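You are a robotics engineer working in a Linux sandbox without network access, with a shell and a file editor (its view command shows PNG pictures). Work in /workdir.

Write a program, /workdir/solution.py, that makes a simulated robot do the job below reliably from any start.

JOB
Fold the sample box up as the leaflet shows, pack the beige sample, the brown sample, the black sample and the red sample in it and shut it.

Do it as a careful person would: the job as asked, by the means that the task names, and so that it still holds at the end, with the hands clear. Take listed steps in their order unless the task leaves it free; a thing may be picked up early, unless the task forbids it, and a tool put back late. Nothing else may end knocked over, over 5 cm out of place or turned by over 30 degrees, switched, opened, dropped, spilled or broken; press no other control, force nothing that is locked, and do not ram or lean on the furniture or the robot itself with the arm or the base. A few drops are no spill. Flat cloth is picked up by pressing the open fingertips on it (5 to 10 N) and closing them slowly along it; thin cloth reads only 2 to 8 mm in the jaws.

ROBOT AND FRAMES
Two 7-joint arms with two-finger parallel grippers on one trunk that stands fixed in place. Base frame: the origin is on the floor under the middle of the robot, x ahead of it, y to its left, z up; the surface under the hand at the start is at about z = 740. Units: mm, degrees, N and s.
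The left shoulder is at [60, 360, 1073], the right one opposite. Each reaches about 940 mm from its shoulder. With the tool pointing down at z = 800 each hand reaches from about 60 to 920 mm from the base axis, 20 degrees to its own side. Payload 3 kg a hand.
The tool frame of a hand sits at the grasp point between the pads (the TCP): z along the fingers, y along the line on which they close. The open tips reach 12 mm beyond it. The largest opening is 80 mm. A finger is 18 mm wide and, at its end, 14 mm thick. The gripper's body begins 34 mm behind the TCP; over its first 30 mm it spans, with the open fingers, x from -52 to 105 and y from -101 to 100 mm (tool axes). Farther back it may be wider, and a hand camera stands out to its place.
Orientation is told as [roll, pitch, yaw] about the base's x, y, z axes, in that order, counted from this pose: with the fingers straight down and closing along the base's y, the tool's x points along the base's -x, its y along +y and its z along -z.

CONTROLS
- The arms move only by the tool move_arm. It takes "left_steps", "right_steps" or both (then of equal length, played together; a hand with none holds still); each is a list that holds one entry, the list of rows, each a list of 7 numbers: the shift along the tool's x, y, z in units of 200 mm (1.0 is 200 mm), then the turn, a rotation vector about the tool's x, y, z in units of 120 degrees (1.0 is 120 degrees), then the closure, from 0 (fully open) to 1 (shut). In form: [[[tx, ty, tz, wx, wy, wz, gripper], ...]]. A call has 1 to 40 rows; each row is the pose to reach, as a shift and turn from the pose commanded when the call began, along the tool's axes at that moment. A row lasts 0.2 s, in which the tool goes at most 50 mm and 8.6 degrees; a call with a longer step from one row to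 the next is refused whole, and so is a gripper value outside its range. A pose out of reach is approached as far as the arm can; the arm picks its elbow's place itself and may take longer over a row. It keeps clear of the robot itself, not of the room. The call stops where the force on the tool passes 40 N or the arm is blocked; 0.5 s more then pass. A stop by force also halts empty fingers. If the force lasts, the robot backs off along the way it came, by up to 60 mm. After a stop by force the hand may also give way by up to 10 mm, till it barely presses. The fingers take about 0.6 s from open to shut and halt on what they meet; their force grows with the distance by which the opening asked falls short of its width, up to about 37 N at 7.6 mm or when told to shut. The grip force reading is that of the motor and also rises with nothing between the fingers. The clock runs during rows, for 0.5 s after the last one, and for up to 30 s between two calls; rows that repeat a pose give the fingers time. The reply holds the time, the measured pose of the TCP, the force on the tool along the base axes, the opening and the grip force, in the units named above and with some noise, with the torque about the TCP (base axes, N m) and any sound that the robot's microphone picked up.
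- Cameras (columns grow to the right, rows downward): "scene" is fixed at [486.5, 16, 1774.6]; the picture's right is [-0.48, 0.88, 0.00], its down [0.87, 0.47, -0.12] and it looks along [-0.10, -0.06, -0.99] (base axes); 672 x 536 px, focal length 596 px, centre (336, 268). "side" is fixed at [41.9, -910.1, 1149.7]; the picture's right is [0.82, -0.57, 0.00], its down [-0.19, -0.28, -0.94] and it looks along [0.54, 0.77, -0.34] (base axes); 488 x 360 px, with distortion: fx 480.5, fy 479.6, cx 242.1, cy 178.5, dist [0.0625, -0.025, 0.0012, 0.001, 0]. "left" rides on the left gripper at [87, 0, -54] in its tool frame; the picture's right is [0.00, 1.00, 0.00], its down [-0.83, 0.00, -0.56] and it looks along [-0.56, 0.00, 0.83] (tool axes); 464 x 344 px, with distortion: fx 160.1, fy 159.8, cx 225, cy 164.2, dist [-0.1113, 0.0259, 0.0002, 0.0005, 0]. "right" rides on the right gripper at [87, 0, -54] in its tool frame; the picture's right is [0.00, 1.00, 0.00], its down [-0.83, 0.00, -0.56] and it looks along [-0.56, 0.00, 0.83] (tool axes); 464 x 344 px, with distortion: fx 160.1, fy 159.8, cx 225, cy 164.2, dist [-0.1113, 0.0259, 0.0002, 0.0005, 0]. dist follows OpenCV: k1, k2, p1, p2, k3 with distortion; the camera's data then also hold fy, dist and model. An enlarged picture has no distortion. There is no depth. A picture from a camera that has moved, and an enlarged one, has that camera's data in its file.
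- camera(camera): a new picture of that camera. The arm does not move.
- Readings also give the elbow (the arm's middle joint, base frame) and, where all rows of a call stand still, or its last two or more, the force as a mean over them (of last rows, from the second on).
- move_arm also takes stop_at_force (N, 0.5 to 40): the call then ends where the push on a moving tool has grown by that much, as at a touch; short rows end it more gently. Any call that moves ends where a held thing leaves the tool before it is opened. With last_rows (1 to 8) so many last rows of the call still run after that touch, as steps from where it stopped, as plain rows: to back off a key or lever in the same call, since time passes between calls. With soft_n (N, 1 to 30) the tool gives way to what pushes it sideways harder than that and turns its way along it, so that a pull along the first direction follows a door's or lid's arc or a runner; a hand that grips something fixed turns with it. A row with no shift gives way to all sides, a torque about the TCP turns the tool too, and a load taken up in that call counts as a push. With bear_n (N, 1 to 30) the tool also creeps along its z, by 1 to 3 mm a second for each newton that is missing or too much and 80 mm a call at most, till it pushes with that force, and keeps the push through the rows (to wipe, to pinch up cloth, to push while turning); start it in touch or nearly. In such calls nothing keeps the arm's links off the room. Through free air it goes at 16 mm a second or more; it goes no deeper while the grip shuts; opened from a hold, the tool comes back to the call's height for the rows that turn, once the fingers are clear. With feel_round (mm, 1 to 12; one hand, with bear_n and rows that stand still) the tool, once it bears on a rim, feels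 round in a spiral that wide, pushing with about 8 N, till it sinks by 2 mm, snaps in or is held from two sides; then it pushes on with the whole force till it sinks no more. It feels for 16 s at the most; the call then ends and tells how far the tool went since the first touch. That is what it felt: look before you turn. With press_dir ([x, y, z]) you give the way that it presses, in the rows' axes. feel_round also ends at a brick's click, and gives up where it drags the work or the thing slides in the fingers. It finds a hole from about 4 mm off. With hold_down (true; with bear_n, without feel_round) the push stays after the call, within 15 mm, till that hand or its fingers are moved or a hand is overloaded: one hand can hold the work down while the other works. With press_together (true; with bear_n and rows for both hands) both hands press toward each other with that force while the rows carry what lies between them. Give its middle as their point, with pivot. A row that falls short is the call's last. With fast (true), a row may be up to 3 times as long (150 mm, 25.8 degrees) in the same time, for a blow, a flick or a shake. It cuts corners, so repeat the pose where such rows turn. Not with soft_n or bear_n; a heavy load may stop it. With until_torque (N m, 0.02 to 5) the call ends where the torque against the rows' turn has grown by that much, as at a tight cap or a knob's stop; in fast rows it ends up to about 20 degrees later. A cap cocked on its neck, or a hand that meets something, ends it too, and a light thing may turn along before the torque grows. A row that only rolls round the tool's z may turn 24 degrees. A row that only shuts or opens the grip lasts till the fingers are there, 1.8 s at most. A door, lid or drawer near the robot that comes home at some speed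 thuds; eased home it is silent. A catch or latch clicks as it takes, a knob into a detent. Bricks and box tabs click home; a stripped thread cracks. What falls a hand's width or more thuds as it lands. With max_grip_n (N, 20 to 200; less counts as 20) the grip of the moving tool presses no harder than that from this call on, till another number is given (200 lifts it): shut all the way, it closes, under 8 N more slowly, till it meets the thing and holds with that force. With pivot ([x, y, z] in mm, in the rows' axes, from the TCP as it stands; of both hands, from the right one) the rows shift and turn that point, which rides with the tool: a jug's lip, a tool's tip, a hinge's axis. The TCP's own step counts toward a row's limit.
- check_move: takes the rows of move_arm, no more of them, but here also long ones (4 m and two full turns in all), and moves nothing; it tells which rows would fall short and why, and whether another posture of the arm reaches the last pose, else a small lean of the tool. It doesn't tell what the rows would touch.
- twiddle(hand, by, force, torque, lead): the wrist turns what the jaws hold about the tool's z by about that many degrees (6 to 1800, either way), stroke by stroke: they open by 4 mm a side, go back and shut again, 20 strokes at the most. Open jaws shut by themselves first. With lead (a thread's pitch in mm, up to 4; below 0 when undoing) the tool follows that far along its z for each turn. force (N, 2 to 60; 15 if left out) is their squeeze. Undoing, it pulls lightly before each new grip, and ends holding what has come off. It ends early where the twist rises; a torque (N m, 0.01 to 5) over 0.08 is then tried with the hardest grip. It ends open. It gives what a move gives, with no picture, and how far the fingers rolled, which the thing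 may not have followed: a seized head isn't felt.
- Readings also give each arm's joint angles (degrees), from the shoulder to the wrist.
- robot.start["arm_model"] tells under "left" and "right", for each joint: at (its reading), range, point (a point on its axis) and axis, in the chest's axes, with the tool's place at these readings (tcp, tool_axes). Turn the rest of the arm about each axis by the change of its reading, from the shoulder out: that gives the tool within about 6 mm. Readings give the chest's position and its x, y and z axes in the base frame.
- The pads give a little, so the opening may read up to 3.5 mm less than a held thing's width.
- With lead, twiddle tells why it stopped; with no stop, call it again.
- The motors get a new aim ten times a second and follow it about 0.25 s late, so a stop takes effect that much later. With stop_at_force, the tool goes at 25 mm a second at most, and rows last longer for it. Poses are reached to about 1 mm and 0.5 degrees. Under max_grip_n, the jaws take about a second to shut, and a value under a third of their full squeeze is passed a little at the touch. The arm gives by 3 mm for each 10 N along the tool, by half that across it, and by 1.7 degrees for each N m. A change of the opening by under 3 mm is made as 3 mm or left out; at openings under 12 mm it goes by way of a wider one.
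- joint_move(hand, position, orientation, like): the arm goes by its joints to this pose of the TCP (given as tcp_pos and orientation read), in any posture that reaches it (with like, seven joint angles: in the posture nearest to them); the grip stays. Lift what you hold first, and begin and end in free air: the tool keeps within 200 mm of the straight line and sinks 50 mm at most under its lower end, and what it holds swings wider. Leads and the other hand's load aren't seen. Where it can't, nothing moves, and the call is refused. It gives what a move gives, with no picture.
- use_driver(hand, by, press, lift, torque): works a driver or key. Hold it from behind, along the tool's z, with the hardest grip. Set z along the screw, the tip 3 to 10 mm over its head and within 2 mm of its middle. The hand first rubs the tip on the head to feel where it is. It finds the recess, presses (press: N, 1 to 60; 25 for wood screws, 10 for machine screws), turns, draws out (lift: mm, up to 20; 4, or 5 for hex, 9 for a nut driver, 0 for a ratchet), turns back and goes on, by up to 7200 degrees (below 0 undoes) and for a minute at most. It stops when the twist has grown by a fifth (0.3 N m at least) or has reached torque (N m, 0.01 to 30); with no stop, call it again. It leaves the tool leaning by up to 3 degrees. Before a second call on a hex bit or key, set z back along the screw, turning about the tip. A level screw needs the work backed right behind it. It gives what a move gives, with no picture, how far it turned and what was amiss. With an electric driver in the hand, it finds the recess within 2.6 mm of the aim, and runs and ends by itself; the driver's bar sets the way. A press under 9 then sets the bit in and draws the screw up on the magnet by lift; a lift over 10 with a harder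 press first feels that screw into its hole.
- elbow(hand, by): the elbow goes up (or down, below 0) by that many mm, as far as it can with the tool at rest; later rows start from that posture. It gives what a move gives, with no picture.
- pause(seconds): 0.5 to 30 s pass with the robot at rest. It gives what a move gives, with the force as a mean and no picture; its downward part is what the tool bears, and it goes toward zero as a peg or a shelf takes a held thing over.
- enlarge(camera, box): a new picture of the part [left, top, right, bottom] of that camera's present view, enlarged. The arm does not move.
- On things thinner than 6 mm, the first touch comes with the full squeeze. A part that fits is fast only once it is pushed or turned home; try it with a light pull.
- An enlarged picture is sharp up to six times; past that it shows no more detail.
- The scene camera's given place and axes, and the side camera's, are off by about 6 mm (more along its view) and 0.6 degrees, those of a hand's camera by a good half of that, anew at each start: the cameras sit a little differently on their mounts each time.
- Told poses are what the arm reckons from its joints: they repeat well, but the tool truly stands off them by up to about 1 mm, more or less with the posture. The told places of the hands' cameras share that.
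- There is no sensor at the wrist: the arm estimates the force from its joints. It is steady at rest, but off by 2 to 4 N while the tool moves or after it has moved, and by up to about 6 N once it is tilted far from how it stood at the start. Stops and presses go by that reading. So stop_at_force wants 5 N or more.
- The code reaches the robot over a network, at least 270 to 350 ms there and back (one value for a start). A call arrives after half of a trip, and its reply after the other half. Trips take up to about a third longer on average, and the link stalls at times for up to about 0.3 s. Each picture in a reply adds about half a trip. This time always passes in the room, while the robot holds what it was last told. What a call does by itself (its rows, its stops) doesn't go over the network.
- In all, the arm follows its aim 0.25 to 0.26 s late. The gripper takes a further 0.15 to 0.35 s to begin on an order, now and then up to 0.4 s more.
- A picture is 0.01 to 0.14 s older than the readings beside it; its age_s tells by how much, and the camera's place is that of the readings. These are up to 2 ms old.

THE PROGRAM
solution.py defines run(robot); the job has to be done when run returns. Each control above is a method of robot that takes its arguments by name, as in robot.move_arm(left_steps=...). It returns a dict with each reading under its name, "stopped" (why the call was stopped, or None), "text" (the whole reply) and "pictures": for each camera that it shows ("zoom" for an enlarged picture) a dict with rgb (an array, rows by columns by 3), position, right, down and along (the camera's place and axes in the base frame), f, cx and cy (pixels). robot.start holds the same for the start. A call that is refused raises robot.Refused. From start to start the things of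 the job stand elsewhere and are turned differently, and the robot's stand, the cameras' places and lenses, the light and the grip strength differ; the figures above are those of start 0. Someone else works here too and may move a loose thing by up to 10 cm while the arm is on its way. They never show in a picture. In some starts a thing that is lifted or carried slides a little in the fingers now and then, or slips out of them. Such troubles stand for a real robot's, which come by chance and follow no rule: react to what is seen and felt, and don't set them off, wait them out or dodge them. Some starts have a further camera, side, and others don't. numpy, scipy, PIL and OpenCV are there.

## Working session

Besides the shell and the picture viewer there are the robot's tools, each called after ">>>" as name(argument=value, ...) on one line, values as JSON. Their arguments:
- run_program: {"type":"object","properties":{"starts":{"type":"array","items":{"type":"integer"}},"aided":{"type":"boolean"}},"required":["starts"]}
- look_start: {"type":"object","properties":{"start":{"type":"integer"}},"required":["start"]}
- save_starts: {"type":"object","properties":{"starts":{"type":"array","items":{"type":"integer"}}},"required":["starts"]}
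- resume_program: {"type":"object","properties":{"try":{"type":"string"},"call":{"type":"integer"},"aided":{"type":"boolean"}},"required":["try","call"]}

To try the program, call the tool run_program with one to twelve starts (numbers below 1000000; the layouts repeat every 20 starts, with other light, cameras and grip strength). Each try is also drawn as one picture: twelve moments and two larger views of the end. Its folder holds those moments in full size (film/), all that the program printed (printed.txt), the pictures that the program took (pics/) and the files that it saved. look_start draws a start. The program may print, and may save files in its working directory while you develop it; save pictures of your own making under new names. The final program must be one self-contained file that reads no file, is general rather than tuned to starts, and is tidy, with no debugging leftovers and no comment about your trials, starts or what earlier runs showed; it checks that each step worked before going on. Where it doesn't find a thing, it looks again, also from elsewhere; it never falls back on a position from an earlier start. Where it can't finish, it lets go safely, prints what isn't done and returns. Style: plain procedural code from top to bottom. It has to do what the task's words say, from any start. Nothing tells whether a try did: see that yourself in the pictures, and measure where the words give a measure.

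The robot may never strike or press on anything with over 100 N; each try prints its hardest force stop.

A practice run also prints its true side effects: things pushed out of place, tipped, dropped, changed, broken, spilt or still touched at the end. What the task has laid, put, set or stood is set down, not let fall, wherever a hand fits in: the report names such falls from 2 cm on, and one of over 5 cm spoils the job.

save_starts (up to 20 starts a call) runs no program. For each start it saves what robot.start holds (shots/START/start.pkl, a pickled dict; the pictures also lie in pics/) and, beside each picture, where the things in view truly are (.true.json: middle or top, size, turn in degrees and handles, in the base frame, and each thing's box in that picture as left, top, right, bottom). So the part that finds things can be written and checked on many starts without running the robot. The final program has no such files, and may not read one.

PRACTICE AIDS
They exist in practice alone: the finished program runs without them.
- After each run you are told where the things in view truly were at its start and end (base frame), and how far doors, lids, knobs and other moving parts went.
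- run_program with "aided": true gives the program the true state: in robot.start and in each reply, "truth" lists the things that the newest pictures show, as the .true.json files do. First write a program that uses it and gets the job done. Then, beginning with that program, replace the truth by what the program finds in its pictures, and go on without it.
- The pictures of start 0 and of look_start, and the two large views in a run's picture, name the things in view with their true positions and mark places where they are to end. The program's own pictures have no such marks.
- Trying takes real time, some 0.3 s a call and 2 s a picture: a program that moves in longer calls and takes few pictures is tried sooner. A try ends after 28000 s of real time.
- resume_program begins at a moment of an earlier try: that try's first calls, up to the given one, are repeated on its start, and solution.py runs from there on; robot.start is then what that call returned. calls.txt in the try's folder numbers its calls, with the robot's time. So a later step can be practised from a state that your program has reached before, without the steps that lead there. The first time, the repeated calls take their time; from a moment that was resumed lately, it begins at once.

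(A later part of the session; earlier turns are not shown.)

```bash
cd /workdir && sed -n 860,1489p solution.py
```

```text
        before = measured("left")[0][2]
        if not feel("left", pose, 5, 7) or measured("left")[0][2] - pose[0][2] < 3:
            return True
        if before - measured("left")[0][2] < 1:
            break
    return False


def check_hold(colour, span):
    """If the sample is lost, the fingers open and that is a hitch."""
    if abs(width("left") - span + 1) > 5:
        set_opening("left", 80)
        S.samples[colour][:2] = S.aim["left"][0][:2]
        raise Hitch("the sample slipped out of the fingers")


def carry(colour, way, span):
    """Carries the held sample along a way."""
    stopped = move("left", way, 25, rest=1, may_stop=True)
    check_hold(colour, span)
    if stopped:
        move("left", [raised("left", 75), (way[-1][0] + 45 * UP, *way[-1][1:]), way[-1]], 25, rest=1, may_stop=True)
        check_hold(colour, span)


def at_the_tray(frame):
    """Whether a sample there has to be lifted over the walls to get away."""
    return S.bends["front wall"] and rectangle_gap([*frame[:2], TABLE], S.box, *TRAY) < 45


def put_aside(colour, grip):
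    """Sets the held sample down on the nearest free spot that is out of the way."""
    frame, tilt, opening, span = grip
    spots = grid(np.arange(300, 820, 10), np.arange(100, 480, 10), TABLE).reshape(-1, 3)
    margins = [out_of_the_way(spots), room(S.to_edge, spots) - 55,
               np.linalg.norm(spots[:, :2] - SHOULDER["left"], axis=1) - 380,
               leaflet_gap(frame, spots) - min(120, room(S.to_leaflet, frame)) + 10]
    margins += [np.linalg.norm(spots[:, :2] - other[:2], axis=1) - 100 for name, other in S.samples.items()
                if name != colour]
    value = np.minimum(np.min(margins, axis=0), 10) - np.linalg.norm(spots[:, :2] - frame[:2], axis=1) / 50
    spot = np.array([*spots[value.argmax(), :2], frame[2]])
    low = GRIP_HEIGHT + 9 * abs(sin(tilt))
    height = low + (70 if at_the_tray(S.aim["left"][0]) else 25)
    carry(colour, [raised("left", height), at([0, 0, height], lean(0, 0, tilt), 0, spot)], span)
    lower(at([0, 0, low - 1], lean(0, 0, tilt), 0, spot))
    set_opening("left", opening)
    S.samples[colour] = np.array([*spot[:2], S.samples[colour][2]])
    move("left", raised("left", 60))


def park(colour):
    put_aside(colour, take(colour, False))


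def clear_the_way():
    """Parks the samples that lie in the way, those first that the fingers have most room at."""
    for _ in range(8):
        in_the_way = [colour for colour, (x, y, _) in S.samples.items() if out_of_the_way(np.array([x, y, TABLE])) < -8]
        if not in_the_way:
            return
        colour = max(in_the_way, key=lambda colour: min(best_grip(colour, False)[4], 8) + S.samples[colour][1] / 100)
        attempt(f"move the {colour} sample aside", park, colour)


def slide_blank():
    """Slides the blank to the work place under a fingertip of each hand."""
    def pads(frame, height):
        poses = {}
        for hand, y, outward in (("left", 40, 12), ("right", -220, -12)):
            far = np.linalg.norm(place([0, y, 0], start)[:2] - SHOULDER[hand]) > 690
            poses[hand] = at([0, y, height], turn(UP, -frame[2]) @ lean(0, outward, -15 if far else 15), 0, frame)
        return poses

    start = S.box
    withdraw_both()
    for hand in ("right", "left"):
        swing(hand, pads(start, 110)[hand])
    for _ in range(14):
        locate("right")
        off = S.work - S.box
        if abs(off[0]) < 6 and abs(off[1]) < 10 and abs(off[2]) < 2:
            return
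        start = S.box
        play(pads(start, 14), rest=1)
        play(pads(start, 3.5), 4)
        count = int((np.linalg.norm(off[:2]) + 3.5 * abs(off[2])) / 12) + 2
        frames = [start + off * share for share in np.arange(1, count + 1) / count]
        play({hand: [pads(frame, 3.5)[hand] for frame in frames] for hand in HANDS}, rest=1, may_stop=True, bear_n=12)
        S.box = min(frames, key=lambda frame: sum(np.linalg.norm(pose[0] - S.aim[hand][0])
                                                  for hand, pose in pads(frame, 3.5).items()))
        move_both(raised("left", 110), raised("right", 110), rest=1)
        for hand in HANDS:
            aim_where_it_is(hand)
    raise Hitch("the blank does not follow the fingers")


# ---------------------------------------------------------------- folding

# Where a hand holds the card down, the Y and height from which it looks beforehand, and from where the
# other hand, which works, looks at the card.
ON_FRONT = SimpleNamespace(hand="left", point=(0, 95), attitude=lean(0, 0, 10), opening=80, lookout=(95, 130),
                           worker="right", viewpoint=((0, -200, 150), lean(90)))
ON_BACK = SimpleNamespace(hand="right", point=(0, -100), attitude=lean(180, 0, -10), opening=80, lookout=(-100, 130),
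                          worker="left", viewpoint=((0, 115, 130), lean(-90)))
ON_LID_END = SimpleNamespace(hand="right", point=(14, -270), attitude=lean(90, -19, 7), opening=0, lookout=(-268, 80),
                             worker="left", viewpoint=((0, -130, 200), lean(-90, 8)))
ON_LID = SimpleNamespace(hand="left", point=(0, -171), attitude=lean(-90, 13), opening=0, lookout=(-110, 200),
                         worker="right", viewpoint=((40, -280, 140), lean(90, -8)))


def hold_down(spot):
    """Has one hand press on the flat card, unless it does so already."""
    def fingers(height):
        corner = np.abs(spot.attitude[2, :2]) @ [9, 14]
        return at([*spot.point, height + corner], spot.attitude, spot.opening)

    hand = spot.hand
    if S.holds.get(hand) is spot:
        return
    withdraw_both()
    swing(hand, at([spot.point[0], *spot.lookout], spot.attitude, spot.opening), droop=60 if spot is ON_LID_END else 35)
    locate(hand)
    settle(hand, [fingers(spot.lookout[1] - 30), fingers(7.5)])
    before = force(hand)
    move(hand, fingers(2.2 - 0.3 * HOLD_FORCE), 3, may_stop=True)
    press_down(hand, spot)
    sideways = (force(hand) - before) * [1, 1, 0]
    if np.linalg.norm(sideways) > 3:
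        press_down(hand, spot, 0.3 * sideways)


def inspect(spot, opening=0):
    """With the card held down at a spot, the other hand looks where the box is; returns the view."""
    hold_down(spot)
    pose = at(*spot.viewpoint, opening)
    if np.linalg.norm(pose[0] - S.aim[spot.worker][0]) > 15:
        swing(spot.worker, pose)
    view = locate(spot.worker)
    if np.linalg.norm(tip_of(spot.hand)[:2] - spot.point) > 12:
        raise Hitch("the card has moved under the holding hand")
    return view


def touch_table(hand, pose_at):
    """The height at which the fingertips meet the table, felt for along pose_at(height); beyond the
    table's edge, the height at which they would."""
    expected = 0.4 + 10 * np.linalg.norm(pose_at(0)[1][:2, 2])
    settle(hand, [pose_at(height) for height in (70, 10, 4)])
    for _ in range(3):
        if not feel(hand, pose_at(-2.5), 0.7, 5):
            break
        touch = (measured(hand)[0] - pose_at(0)[0])[2]
        if touch < expected + 0.6:
            return touch
    return expected


def crease(spot, name, along, attitude, top, seconds, rest, attitude_over=None):
    """Folds a panel with the back of the closed fingers: lifts it by its edge, gets under it, bends it
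    over to top and waits there, so that it springs back to about rest."""
    _, hinge, way, outline = PANELS[name]
    way = np.array([*way, 0.0])
    root = np.array([*hinge, 0.0]) + along * (1 - np.abs(way) - UP)
    depth = max((np.array([*corner, 0.0]) - root) @ way for corner in outline)
    attitude_over = attitude if attitude_over is None else attitude_over

    def finger(out, height, attitude=attitude):
        back = attitude[:, 1] * np.sign(attitude[:, 1] @ way)
        return at(root + out * way + height * UP + 14 * back, attitude)

    def arc(radius, angles, attitude=attitude):
        return [finger(radius * cos(angle), radius * sin(angle) + table, attitude) for angle in angles]

    hand = spot.worker
    inspect(spot)
    swing(hand, finger(depth + 7, 100))
    unloaded = force(hand)
    table = touch_table(hand, lambda height: finger(depth + 7, height))
    ears = [child for child, panel in PANELS.items() if panel[0] == name]
    S.springy |= {name, *ears}
    move(hand, [finger(depth + out, table + 0.3) for out in (7, 0, -3, -6)]
         + arc(depth - 7, (10, 20, 30, 40, 48)), 6, rest=1)
    move(hand, [finger(depth + 4, table + 0.65 * depth), finger(depth + 4, table + 2.3)], 10, rest=1)
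    under = [finger(depth * cos(angle) - 4.2, table + max(1.7, depth * (sin(angle) - 0.25)))
             for angle in (15, 22, 31, 40, 50, 62, 75)]
    if feel(hand, under[:4], 6, 14):
        raise Hitch("the finger did not get under the panel")
    move(hand, under[4:], 6)
    S.bends.update({name: rest, **dict.fromkeys(ears, -25.0)})
    move(hand, arc(0.765 * depth, np.linspace(90, top, 6), attitude_over), 8, rest=1)
    wait(seconds)
    push = np.linalg.norm(force(hand) - unloaded)
    move(hand, arc(0.765 * depth, [110], attitude_over) + [finger(22, 0.8 * depth), finger(22, 100)], 15)
    if name.startswith("side") and push < 4 or still_out(inspect(spot), name):
        S.bends.update(dict.fromkeys((name, *ears), 0.0))
        raise Hitch("the finger missed the panel")


def fold_side(end):
    crease(ON_FRONT, "side" + end, -55, lean(90, -5), 161, 8, 88)


def fold_ear(hand, name):
    """Swings an ear in between the sides with the pad of the outer finger.  Close to the shoulder, the hand
    comes down with its wrist leaning away from there."""
    spot = ON_FRONT if hand == "right" else ON_BACK
    across, along = (1 if name.endswith("+") else -1), (1 if hand == "left" else -1)

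    def pad(inward, out, height, tilt=0, opening=46):
        attitude = lean(-90 * along, 5 * along, across * tilt)
        return at([across * (63.6 - inward), along * (78.2 + out), height], attitude, opening)

    inspect(spot, 80)
    if across < 0 and S.box[0] < 450:
        settle(hand, [pad(-37, 44, height, tilt, 80) for height, tilt in ((80, -14), (55, -14), (13, 0))], 25)
    else:
        swing(hand, pad(-28, 44, 100, 6, 80))
        settle(hand, [pad(-37, 44, 55, 3, 80), pad(-37, 44, 13, 3, 80)], 25)
    move(hand, pad(-28, 44, 13, 6), rest=2)
    S.bends[name] = 84.0
    move(hand, [pad(36 * sin(angle) - 5, 36 * cos(angle) + 10, 13, 6) for angle in (-10, 5, 20, 35, 50)]
               + [pad(32, 24, 17, 3), pad(43, 10, 22)], 8)
    move(hand, [pad(10 + 36 * sin(angle), 10 + 36 * cos(angle), 22) for angle in np.linspace(105, 155, 4)], 10, rest=6)
    move(hand, [pad(44, 0, 22), pad(44, 8, 100)], 15)
    if still_out(inspect(spot, 46), name):
        raise Hitch("the ear still stands out")


def straighten_sides():
    """Nudges both sides upright, so that the ears lie low enough for the front wall to roll over them."""
    inspect(ON_BACK, 36)
    for across in (-1, 1):
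        move("left", [at([across * 94, 52, height], lean(-90, 8), 36) for height in (90, 33)])
        move("left", at([across * 70, 52, 33], lean(-90, 8), 36), 6, rest=2)
        move("left", [at([across * 84, 52, height], lean(-90, 8), 36) for height in (33, 90)], 15)


def finger_edge(y, height, tilt, opening, x, to_far, back=0):
    """The left hand across the front wall, with the tip of its rear finger at y and height: the pad's
    corner, or with back=14 the back's."""
    reach = back + opening / 2
    return at([x, y + reach * cos(tilt), height - reach * sin(tilt)], lean(0, tilt, to_far), opening)


def front_lies_flat():
    return still_out(look("left"), "inner wall", "wall top", "front wall")


def raise_front_wall():
    """Lifts the front strip by its edge, hooks the front finger behind it and stands the wall up."""
    hinge, depth = 81.6, 102.2

    def finger(out, height):
        return finger_edge(hinge + out, height, 0, 0, 45, 6, back=14)

    def hook(out, height, x=45, to_far=0):
        return at([x, hinge + out - 40 * cos(20), height + table + 40 * sin(20)], lean(0, 20, to_far), 80)

    table = touch_table("left", lambda height: finger(depth + 7, height))
    move("left", [finger(depth + out, table + 0.3) for out in (7, 0, -3, -6)]
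         + [finger((depth - 7 - angle / 4) * cos(angle), (depth - 7 - angle / 4) * sin(angle) + table)
            for angle in (6, 12, 20, 28, 36)], 8, rest=5)
    move("left", [finger(depth + 10, 60), hook(depth + 8, 60), hook(depth + 8, 6)], 20, rest=1)
    move("left", [hook(96, 7), hook(82, 18), hook(66, 42), hook(42, 62, 52, 5), hook(14, 68, 58, 10),
                  hook(0, 70, 58, 10)], 8, rest=15)
    move("left", [hook(45, 66, 58, 10), hook(75, 66, 58, 10), hook(75, 130, 58, 10)], 15)
    settle("left", at([45, 170, 130], lean(0, 0, 6), 80))
    if front_lies_flat():
        raise Hitch("the front wall still lies flat")


def roll_front_wall():
    """Stands the front wall up and curls the strip over it, till the inner wall hangs between the fingers.  The
    finger pushes close to the wall's top at first, so that the narrow strip there folds and forces the ears down.
    A strip that is curled already is straddled instead."""
    if S.bends["inner wall"]:
        move("left", [finger_edge(y, z, 38, 80, 58, 10) for y, z in ((66, 130), (66, 64))], 20, rest=1)
        move("left", [finger_edge(23, 79, 38, 80, 58, 10), finger_edge(51, 57, 38, 44, 58, 10)], 6, rest=1)
    else:
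        move("left", [finger_edge(y, z, 25, 70, 58, 10, 14) for y, z in ((150, 125), (150, 62), (118, 66))], 20, rest=1)
        move("left", [finger_edge(y, z, 25, 70, 58, 10, 14) for y, z in ((90, 71), (76, 69), (66, 63), (60, 57))], 6)
        push_through("left", [finger_edge(y, z, 25, 70, 58, 10) for y, z in ((72, 45), (60, 46), (48, 47))], 3, 3)
    push_through("left", [finger_edge(48, 47, 25, 44, 58, 10), finger_edge(43, 40, 12, 44, 58, 10),
                          finger_edge(42, 25, 0, 44, 58, 10)], 5, 1)
    S.bends["inner wall"] = 65.0
    push_through("left", [finger_edge(50, 16, 0, 34, 52, 5), finger_edge(54, 10, 0, 30, 52, 5)], 3, 1)


def press_tabs_home():
    """Pinches the inner wall against the front wall, which brings the tabs over their slots, and rocks the hand
    if they stick on the floor; then the fingers only guide the walls, while the hand's body presses on their top."""
    def astride(y, height, opening, tilt=0):
        return at([52, y, height], lean(0, tilt, 5), opening)

    for y in (78.3, 79.5, 77, 78.3):
        move("left", astride(76, 10, 0), 3, rest=8, may_stop=True)
        aim_where_it_is("left")
        move("left", shifted("left", opening=0), rest=3, may_stop=True)
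        if width("left") > 12.5:
            move("left", astride(76, 12, 0, 10), 1, rest=8, may_stop=True)
            move("left", astride(76, 10, 0), 1, rest=3, may_stop=True)
        if not 6 < width("left") < 12.5:
            raise Hitch(f"the front wall is {width('left'):.0f} mm thick between the fingers")
        S.box[:2] = place([0, tip_of("left")[1] - 78.3, 0], S.box)[:2]
        move("left", astride(78.3, tip_of("left")[2] - 4, 0), 2, may_stop=True)
        move("left", shifted("left", opening=9), rest=4, may_stop=True)
        move("left", astride(y, tip_of("left")[2] - 11.5, 9), 1.5, rest=3, may_stop=True)
        if S.clicks < 2:
            move("left", astride(78.3, 5, 16), 4, rest=3, may_stop=True)
        if S.clicks >= 2:
            return
    raise Hitch("the tabs were not heard to click")


def lock_front_wall():
    """Rolls the inner wall over the ears and pushes its tabs home."""
    hold_down(ON_BACK)
    swing("left", at([45, 170, 130], lean(0, 0, 6)))
    S.springy |= {"front wall", "wall top", "inner wall", "tab+", "tab-"}
    S.bends.update({"front wall": 50.0, "wall top": 30.0})
    if not S.bends["inner wall"] and front_lies_flat():
        raise_front_wall()
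    roll_front_wall()
    try:
        press_tabs_home()
    finally:
        move("left", shifted("left", UP * 5, width("left") + 24), 2, rest=3, may_stop=True)
    move("left", raised("left", 75))
    S.springy = {"back ear+", "back ear-"}
    S.bends.update({"front wall": 89.5, "wall top": 84.0, "inner wall": 95.0, "side+": 89.5, "side-": 89.5,
                    "front ear+": 90.0, "front ear-": 90.0})


def astride_front(tilt, opening=0, above=0):
    """The right hand across the front wall, with the tray tipped back by tilt."""
    to_far = np.interp(S.box[0], (400, 600), (18, 0))
    hinge = np.array([0, -81.6, CARD / 2])
    tip = [10, 78.3, 9 + 0.35 * to_far + above]
    return at(hinge + turn([1, 0, 0], tilt) @ (tip - hinge), lean(0, -tilt, to_far), opening)


def see_how_it_rests():
    """Looks whether the box rests on its floor or on its lid, and how steeply the other part stands up."""
    withdraw_both()
    swing("left", at([0, -30, 230], lean(-90), 80))
    view, S.springy = look("left"), {"back ear+", "back ear-"}
    fit = fit_slant(view, ("floor", "back wall"))
    if fit.share < 0.6:
        raise Lost("the box was not seen clearly")
    S.box, S.bends = fit.frame, fit.bends
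    S.springy |= set(PANELS) - LID_PANELS if S.bends["floor"] else LID_PANELS


def grip_front_wall():
    tilt = S.bends["floor"]
    withdraw_both()
    swing("right", astride_front(tilt, 40, 160), flare=0)
    if not tilt:
        locate("right")
    settle("right", [astride_front(tilt, 40, 60), astride_front(tilt, 40)], 25)
    set_opening("right", 0)
    if not 6 < width("right") < 12.5:
        raise Hitch("the front wall is not between the fingers")


def tip_tray(to):
    """Turns the tray, held by its front wall, about the back wall's hinge."""
    tilts = np.linspace(S.bends["floor"], to, int(abs(to - S.bends["floor"]) / 6) + 2)
    arc = [astride_front(tilt) for tilt in tilts]
    move("right", arc[1:], 20, rest=1, may_stop=True)
    S.bends["floor"] = tilts[np.argmin([np.linalg.norm(pose[0] - S.aim["right"][0]) for pose in arc])]


def let_tray_go():
    set_opening("right", 40)
    move("right", astride_front(S.bends["floor"], 40, 60))
    move("right", raised("right", 280))
    swing("right", at([40, -380, 280], lean(90), 0))
    see_how_it_rests()


def raise_back_wall():
    """Tips the tray on its back, so that the table bends the back wall up square to the floor.  The crease then
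    keeps the tray up at a slant, while the lid lies flat."""
    grip_front_wall()
    tip_tray(90)
    wait(6)
    tip_tray(SLANT + 3)
    let_tray_go()
    if S.bends["floor"] < 24:
        raise Hitch("the tray has sunk back")


def hold_lid(spot):
    """Holds the lid down at a spot; if the tray has come down on its floor, it is first tipped back again."""
    if S.holds.get(spot.hand) is not spot:
        see_how_it_rests()
        if S.bends["floor"] < 24:
            raise_back_wall()
    hold_down(spot)


def fold_near_wing():
    hold_lid(ON_LID_END)
    crease(ON_LID_END, "wing-", -220, lean(-90, 7), 156, 6, 92)


def fold_far_wing():
    hold_lid(ON_LID)
    crease(ON_LID, "wing+", -243, lean(90, -10), 156, 6, 92)


def fold_flap():
    """The flap is folded less far, so that it will spring against the inner wall and keep the lid shut."""
    hold_lid(ON_LID)
    try:
        crease(ON_LID, "flap", 50, lean(180, 0, 5), 134, 4, 76, lean(180, -10, 5))
    except Hitch:
        S.half_folded = {"flap"}
        raise
    S.half_folded = set()


def set_tray_down():
    """Sets the tray back on its floor; the lid rises with it."""
    see_how_it_rests()
    if S.bends["floor"]:
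        grip_front_wall()
        tip_tray(6)
        feel("right", astride_front(0), 4, 8)
        S.bends.update({"floor": 0.0, "back wall": SLANT})
        let_tray_go()
    if S.bends["back wall"] < 18:
        raise Hitch("the lid does not stand up")


# ---------------------------------------------------------------- packing and shutting

# Where each sample goes in the tray, with the hand's yaw: three side by side and one across behind them.
SLOTS = {"beige": (-53, 8, 0), "brown": (0, 8, 0), "black": (53, 8, 0), "red": (0, -53, -90)}


def set_in_slot(colour, grip):
    """Carries the held sample low over the table, lifts it over the front wall and sets it down in its slot."""
    frame, _, _, span = grip
    x, y, yaw = SLOTS[colour]
    if at_the_tray(frame):
        way = [raised("left", 70)]
    else:
        start = within([*frame[:2], TABLE], S.box)
        way = [raised("left", 30), at([start[0], max(start[1], 150), 30], lean(frame[2] - S.box[2])),
               at([0, 160, 30], lean(0)), at([0, 145, 70], lean(0))]
    for _ in range(3):
        before = S.box
        carry(colour, way + [at([0, 40, 70], lean(-90))], span)
        locate("left")
        way = []
        if np.linalg.norm(S.box - before) < 4:
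            break
    for nudge in ((0, 0), (0, -3), (0, 3), (3, 0), (-3, 0)):
        carry(colour, [at([x + nudge[0], y + nudge[1], 66], lean(yaw))], span)
        aim_where_it_is("left")
        lower(at([x + nudge[0], y + nudge[1], CARD + GRIP_HEIGHT - 1], lean(yaw)))
        if tip_of("left")[2] < CARD + GRIP_HEIGHT + 7:
            break
    else:
        raise Hitch("the sample finds no room in the box")
    check_hold(colour, span)
    S.samples[colour] = np.array([*place(tip_of("left"), S.box)[:2], S.box[2] + yaw + 90])
    set_opening("left", 73)
    S.packed.append(colour)
    move("left", raised("left", 110))


def pack(colour):
    """Takes a sample by its ends and packs it; after a hitch, a sample that is still held is set down."""
    grip = take(colour, True)
    if grip is None:
        park(colour)
        grip = take(colour, True)
    if grip is None:
        raise Hitch("there is no room to take the sample by its ends")
    try:
        set_in_slot(colour, grip)
    except Hitch:
        if S.aim["left"][2] < 1:
            move("left", raised("left", 75))
            put_aside(colour, grip)
        raise


def on_lid(wall, lid, radius):
    """Y and height of a point on the outside of the lid, with the back wall and the lid bent by these angles."""
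    both = wall + lid
    return (-81.6 - 47 * cos(wall) - radius * cos(both) - CARD / 2 * sin(both),
            CARD / 2 + 47 * sin(wall) + radius * sin(both) - CARD / 2 * cos(both))


def from_behind(y, height, tilt):
    """The right hand's closed fingers, leaning back, with the front corner of their tips at y and height."""
    return at([0, y - 9 * cos(tilt), height - 9 * sin(tilt)], lean(90, -tilt))


def from_front(y, height, tilt):
    """The left hand's closed fingers, leaning forward, with the rear corner of their tips at y and height."""
    return at([0, y + 9 * cos(tilt), height - 9 * sin(tilt)], lean(-90, tilt))


def behind_lid(steps):
    return [from_behind(*on_lid(wall, lid, radius), tilt) for wall, lid, radius, tilt in steps]


def stand_back_wall():
    """The right fingertips push the lid upright by its end, then go down behind it and push by its hinge:
    there the wall has to follow."""
    move("right", raised("right", 280))
    swing("right", from_behind(-370, 280, 40))
    settle("right", [from_behind(y, z, 40) for y, z in ((-330, 140), (-300, 62), (-280, 62))], 30)
    move("right", behind_lid([(36, 4, 130, 40), (50, 15, 125, 40), (62, 18, 125, 40), (72, 22, 125, 40)])
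         + [from_behind(-96, 112, 40), from_behind(-118, 54, 40)], 12)
    move("right", [from_behind(y, height, 40) for y, height in ((-105, 59), (-93, 64), (-76, 67))], 6, rest=1)


def lid_stands_up():
    """Finds the box from the front, then looks from behind whether its lid hides the table beyond the front wall."""
    S.bends.update({"back wall": 88.0, "lid": 92.0, "flap": 88.0})
    settle("right", at([0, -60, 200], lean(90), 80))
    settle("left", at([0, 170, 130], lean(-90)))
    locate("left")
    withdraw("left")
    wait(3)
    return card_seen(look("right"), place(grid(np.linspace(-60, 60, 12), np.linspace(135, 170, 12)), S.box))


def shut_lid():
    """The right hand swings the lid over; the left steadies the tray, then tucks the flap inside."""
    swing("left", at([0, 60, 190], lean(-90)))
    locate("left")
    settle("left", [from_front(130, 140, 35), from_front(75, 62, 35)])
    move("left", from_front(75, 49, 35), 2, rest=1)
    stand_back_wall()
    move("right", behind_lid([(89, 35, 35, 35), (89, 48, 50, 30), (89, 58, 65, 25), (89, 63, 72, 25)]), 8, rest=1)
    move("left", [from_front(88, 62, 35), from_front(105, 80, 25)], 10)
    move("right", behind_lid([(89, 68, 76, 25)]), 8, rest=1)
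    move("left", [from_front(y, z, 25) for y, z in ((90, 82), (75, 80), (66, 76))], 6, rest=1)
    move_both([from_front(y, z, 25) for y, z in ((67, 66), (68, 58), (71, 58))],
              behind_lid([(89, 73, 78, 25), (89, 79, 80, 25), (89, 84, 81, 25)]), 4, rest=1)
    move("left", [from_front(88, 62, 25), from_front(150, 90, 25)], 10)
    feel("right", behind_lid([(90, 87, 82, 20), (90, 97, 84, 15)]), 4, 25)
    pressed = tip_of("right")[2]
    wait(8)
    move("right", raised("right", 80), 15)
    if lid_stands_up() or pressed > 54:
        raise Hitch("the lid is not down")


# ---------------------------------------------------------------- the job

def get_ready():
    views = attempt("find the blank", survey)
    attempt("measure the blank", calibrate_cameras)
    map_table(views)
    look_for_samples(COLOURS, views)
    S.work = work_place()
    swing("right", at([480, -400, 200], lean(0), 0, BASE))
    clear_the_way()
    attempt("slide the blank to its place", slide_blank)


def fold_sides():
    for end in "+-":
        attempt("fold a side up", fold_side, end)


def fold_ears():
    for hand, name in (("right", "back ear-"), ("right", "back ear+"), ("left", "front ear+"), ("left", "front ear-")):
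        attempt(f"fold a {name[:-1]} in", fold_ear, hand, name)


def fold_front():
    attempt("straighten the sides", straighten_sides)
    attempt("lock the front wall", lock_front_wall)


def fold_back():
    attempt("raise the back wall", raise_back_wall)


def fold_lid():
    attempt("fold the near wing", fold_near_wing)
    attempt("fold the far wing", fold_far_wing)
    attempt("fold the flap", fold_flap)
    attempt("set the tray down", set_tray_down)


def pack_samples():
    for colour in COLOURS:
        attempt(f"pack the {colour} sample", pack, colour)


def shut():
    attempt("shut the lid", shut_lid)


STEPS = [("laying the blank out", get_ready), ("folding the sides", fold_sides), ("folding the ears", fold_ears),
         ("locking the front wall", fold_front), ("raising the back wall", fold_back),
         ("folding the wings and the flap", fold_lid), ("packing the samples", pack_samples),
         ("shutting the lid", shut)]


def begin(robot):
    S.robot, S.reading = robot, robot.start
    S.aim = {hand: measured(hand) for hand in HANDS}
    S.camera_error = {hand: np.zeros(6) for hand in HANDS}
    S.box, S.to_edge = np.array([500.0, 0.0, 0.0]), np.ones(MAP.shape[:2])
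    S.bends, S.springy, S.half_folded = dict.fromkeys(PANELS, 0.0), set(), set()
    S.holds, S.samples, S.packed, S.clicks = {}, {}, [], 0


def run(robot):
    begin(robot)
    for index, (_, step) in enumerate(STEPS):
        try:
            step()
        except (GiveUp, Hitch, robot.Refused) as trouble:
            print(f"Stopped: {trouble}.  Not done: {', '.join(name for name, _ in STEPS[index:])}.")
            break
    else:
        print("The box is folded, packed and shut.")
    withdraw_both()
```

View /workdir/runs/077_start219/film.png

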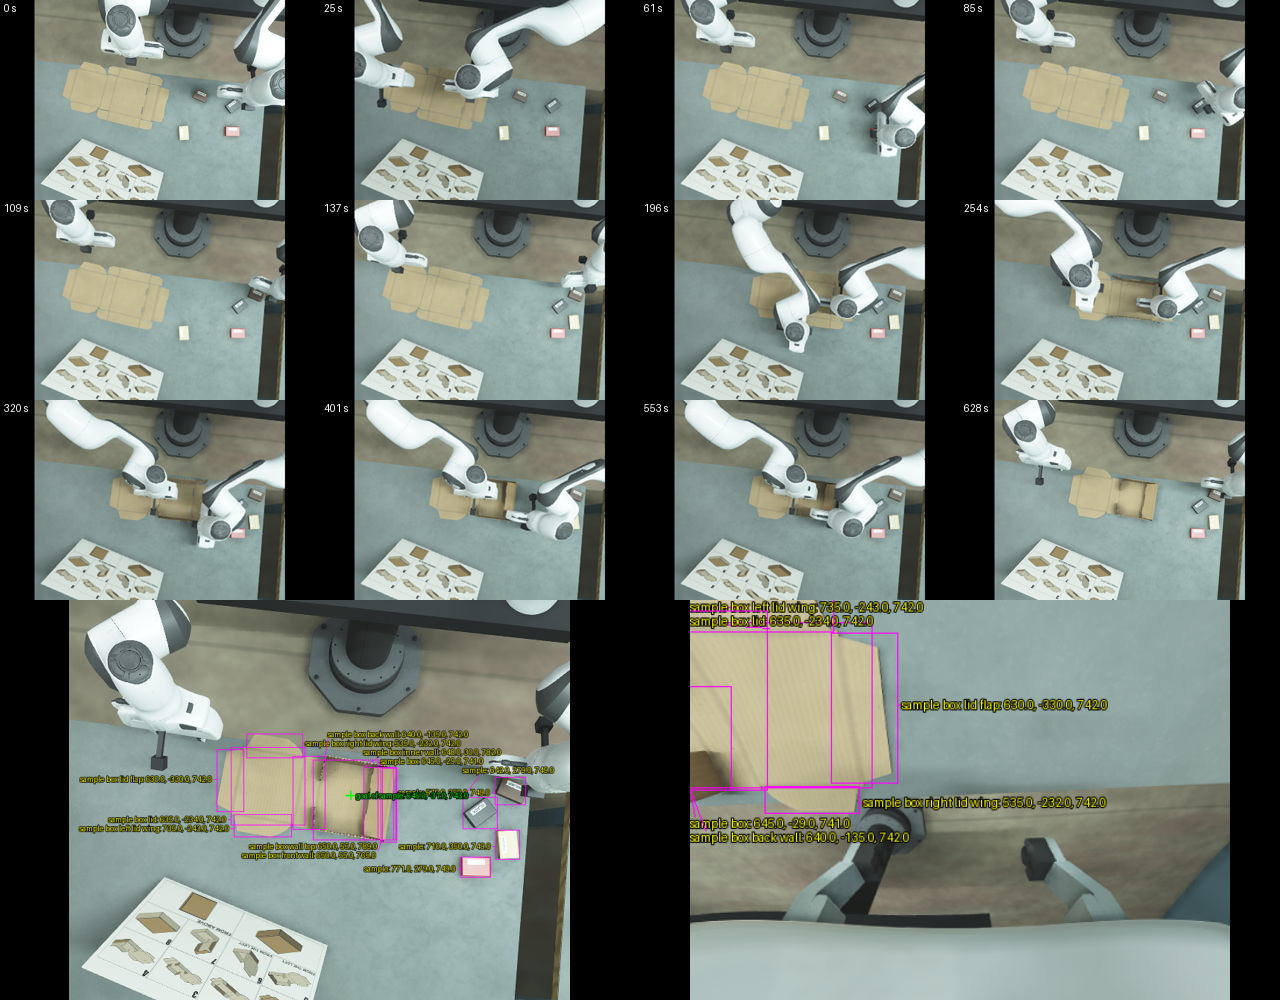

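```bash
cd /workdir/runs/077_start219 && ls; ls pics | tail -20; head -c 1500 calls.txt; echo; sed -n 195,313p calls.txt | cut -c1-220
```

```text
calls.txt
film
film.png
pics
printed.txt
solution.py
208_left.json
208_left.png
209_left.json
209_left.png
219_left.json
219_left.png
220_left.json
220_left.png
230_left.json
230_left.png
239_left.json
239_left.png
262_right.json
262_right.png
286_right.json
286_right.png
312_right.json
312_right.png
337_right.json
337_right.png
1 1.7 s move_arm
2 2.0 s camera
3 2.5 s camera
4 4.7 s move_arm
5 4.9 s camera
6 5.4 s camera
7 10.1 s joint_move
8 12.9 s joint_move
9 14.7 s move_arm
10 15.0 s camera
11 15.5 s camera
12 17.4 s move_arm
13 17.8 s camera
14 18.2 s camera
15 21.5 s joint_move
16 24.6 s joint_move
17 26.4 s move_arm
18 26.7 s camera
19 27.2 s camera
20 29.1 s move_arm
21 29.4 s camera
22 29.9 s camera
23 38.3 s joint_move
24 40.1 s move_arm
25 41.2 s move_arm
26 44.5 s joint_move
27 45.7 s move_arm
28 47.1 s move_arm
29 47.4 s camera
30 49.9 s move_arm
31 50.2 s camera
32 52.5 s move_arm
33 54.5 s move_arm
34 56.4 s move_arm
35 58.0 s move_arm
36 60.1 s move_arm
37 61.5 s move_arm
38 62.7 s move_arm
39 63.9 s move_arm
40 66.1 s joint_move
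41 67.5 s move_arm
42 67.8 s camera
43 70.4 s move_arm
44 70.7 s camera
45 73.0 s move_arm
46 75.1 s move_arm
47 77.0 s move_arm
48 78.6 s move_arm
49 80.6 s move_arm
50 82.1 s move_arm
51 83.4 s move_arm
52 84.6 s move_arm
53 86.7 s joint_move
54 88.1 s move_arm
55 89.5 s move_arm
56 89.8 s camera
57 92.4 s move_arm
58 92.7 s camera
59 95.0 s move_arm
60 97.0 s move_arm
61 99.1 s move_arm
62 102.5 s move_arm
63 104.9 s move_arm
64 106.7 s move_arm
65 107.9 s move_arm
66 109.1 s move_arm
67 112.2 s joint_move
68 113.6 s move_arm
69 115.0 s move_arm
70 115.3 s camera
71 117.8 s move_arm
72 118.1 s camera
73 120.4 s move_arm
74 122.2 s move_arm
75 124.1 s move_arm
76 128.3 s move_arm
77 130.3 s move_arm
78 131.7 s move_arm
79 132.9 s move_arm
80 134.3 s move_ar
195 379.2 s move_arm
196 382.0 s move_arm
197 389.8 s move_arm
198 392.8 s move_arm
199 394.6 s move_arm
200 394.9 s camera
201 398.1 s move_arm
202 401.3 s move_arm
203 403.3 s move_arm
204 405.7 s move_arm
205 408.1 s move_arm
206 409.7 s move_arm
207 411.1 s move_arm
208 412.7 s move_arm
209 414.5 s move_arm
210 416.1 s move_arm
211 419.2 s move_arm
212 420.8 s move_arm
213 424.6 s move_arm
214 426.6 s move_arm
215 428.6 s move_arm
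216 429.8 s move_arm
217 432.4 s move_arm
218 434.4 s move_arm
219 437.2 s move_arm
220 439.6 s joint_move
221 439.9 s camera
222 442.1 s move_arm
223 443.9 s move_arm
224 445.5 s move_arm
225 447.1 s move_arm
226 449.2 s joint_move
227 450.8 s move_arm
228 453.6 s move_arm
229 456.8 s move_arm
230 458.2 s move_arm
231 459.6 s move_arm
232 460.9 s move_arm
233 462.5 s move_arm
234 464.6 s move_arm
235 466.2 s move_arm
236 468.2 s move_arm
237 469.8 s move_arm
238 471.0 s move_arm
239 474.6 s move_arm
240 475.8 s move_arm
241 478.6 s move_arm
242 481.8 s joint_move
243 482.1 s camera
244 484.2 s move_arm
245 486.1 s move_arm
246 487.6 s move_arm
247 489.2 s move_arm
248 492.1 s joint_move
249 494.1 s move_arm
250 496.9 s move_arm
251 500.1 s move_arm
252 501.5 s move_arm
253 502.9 s move_arm
254 504.5 s move_arm
255 506.3 s move_arm
256 507.9 s move_arm
257 510.9 s move_arm
258 512.5 s move_arm
259 515.8 s move_arm
260 517.8 s move_arm
261 519.8 s move_arm
262 521.0 s move_arm
263 524.4 s move_arm
264 526.4 s move_arm
265 529.2 s move_arm
266 531.6 s joint_move
267 532.0 s camera
268 534.2 s move_arm
269 536.0 s move_arm
270 537.6 s move_arm
271 539.2 s move_arm
272 541.4 s joint_move
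273 544.1 s move_arm
274 546.9 s move_arm
275 550.1 s move_arm
276 551.6 s move_arm
277 553.0 s move_arm
278 554.6 s move_arm
279 556.5 s move_arm
280 558.1 s move_arm
281 561.1 s move_arm
282 562.7 s move_arm
283 565.9 s move_arm
284 567.9 s move_arm
285 569.9 s move_arm
286 571.1 s move_arm
287 574.5 s move_arm
288 575.7 s move_arm
289 578.5 s move_arm
290 580.8 s joint_move
291 581.1 s camera
292 583.4 s move_arm
293 585.2 s move_arm
294 586.8 s move_arm
295 588.4 s move_arm
296 591.3 s joint_move
297 594.2 s move_arm
298 597.0 s move_arm
299 600.2 s move_arm
300 601.6 s move_arm
301 603.0 s move_arm
302 604.6 s move_arm
303 606.6 s move_arm
304 608.3 s move_arm
305 611.3 s move_arm
306 612.9 s move_arm
307 616.3 s move_arm
308 618.3 s move_arm
309 620.3 s move_arm
310 621.5 s move_arm
311 624.3 s move_arm
312 625.5 s move_arm
313 628.3 s move_arm
```

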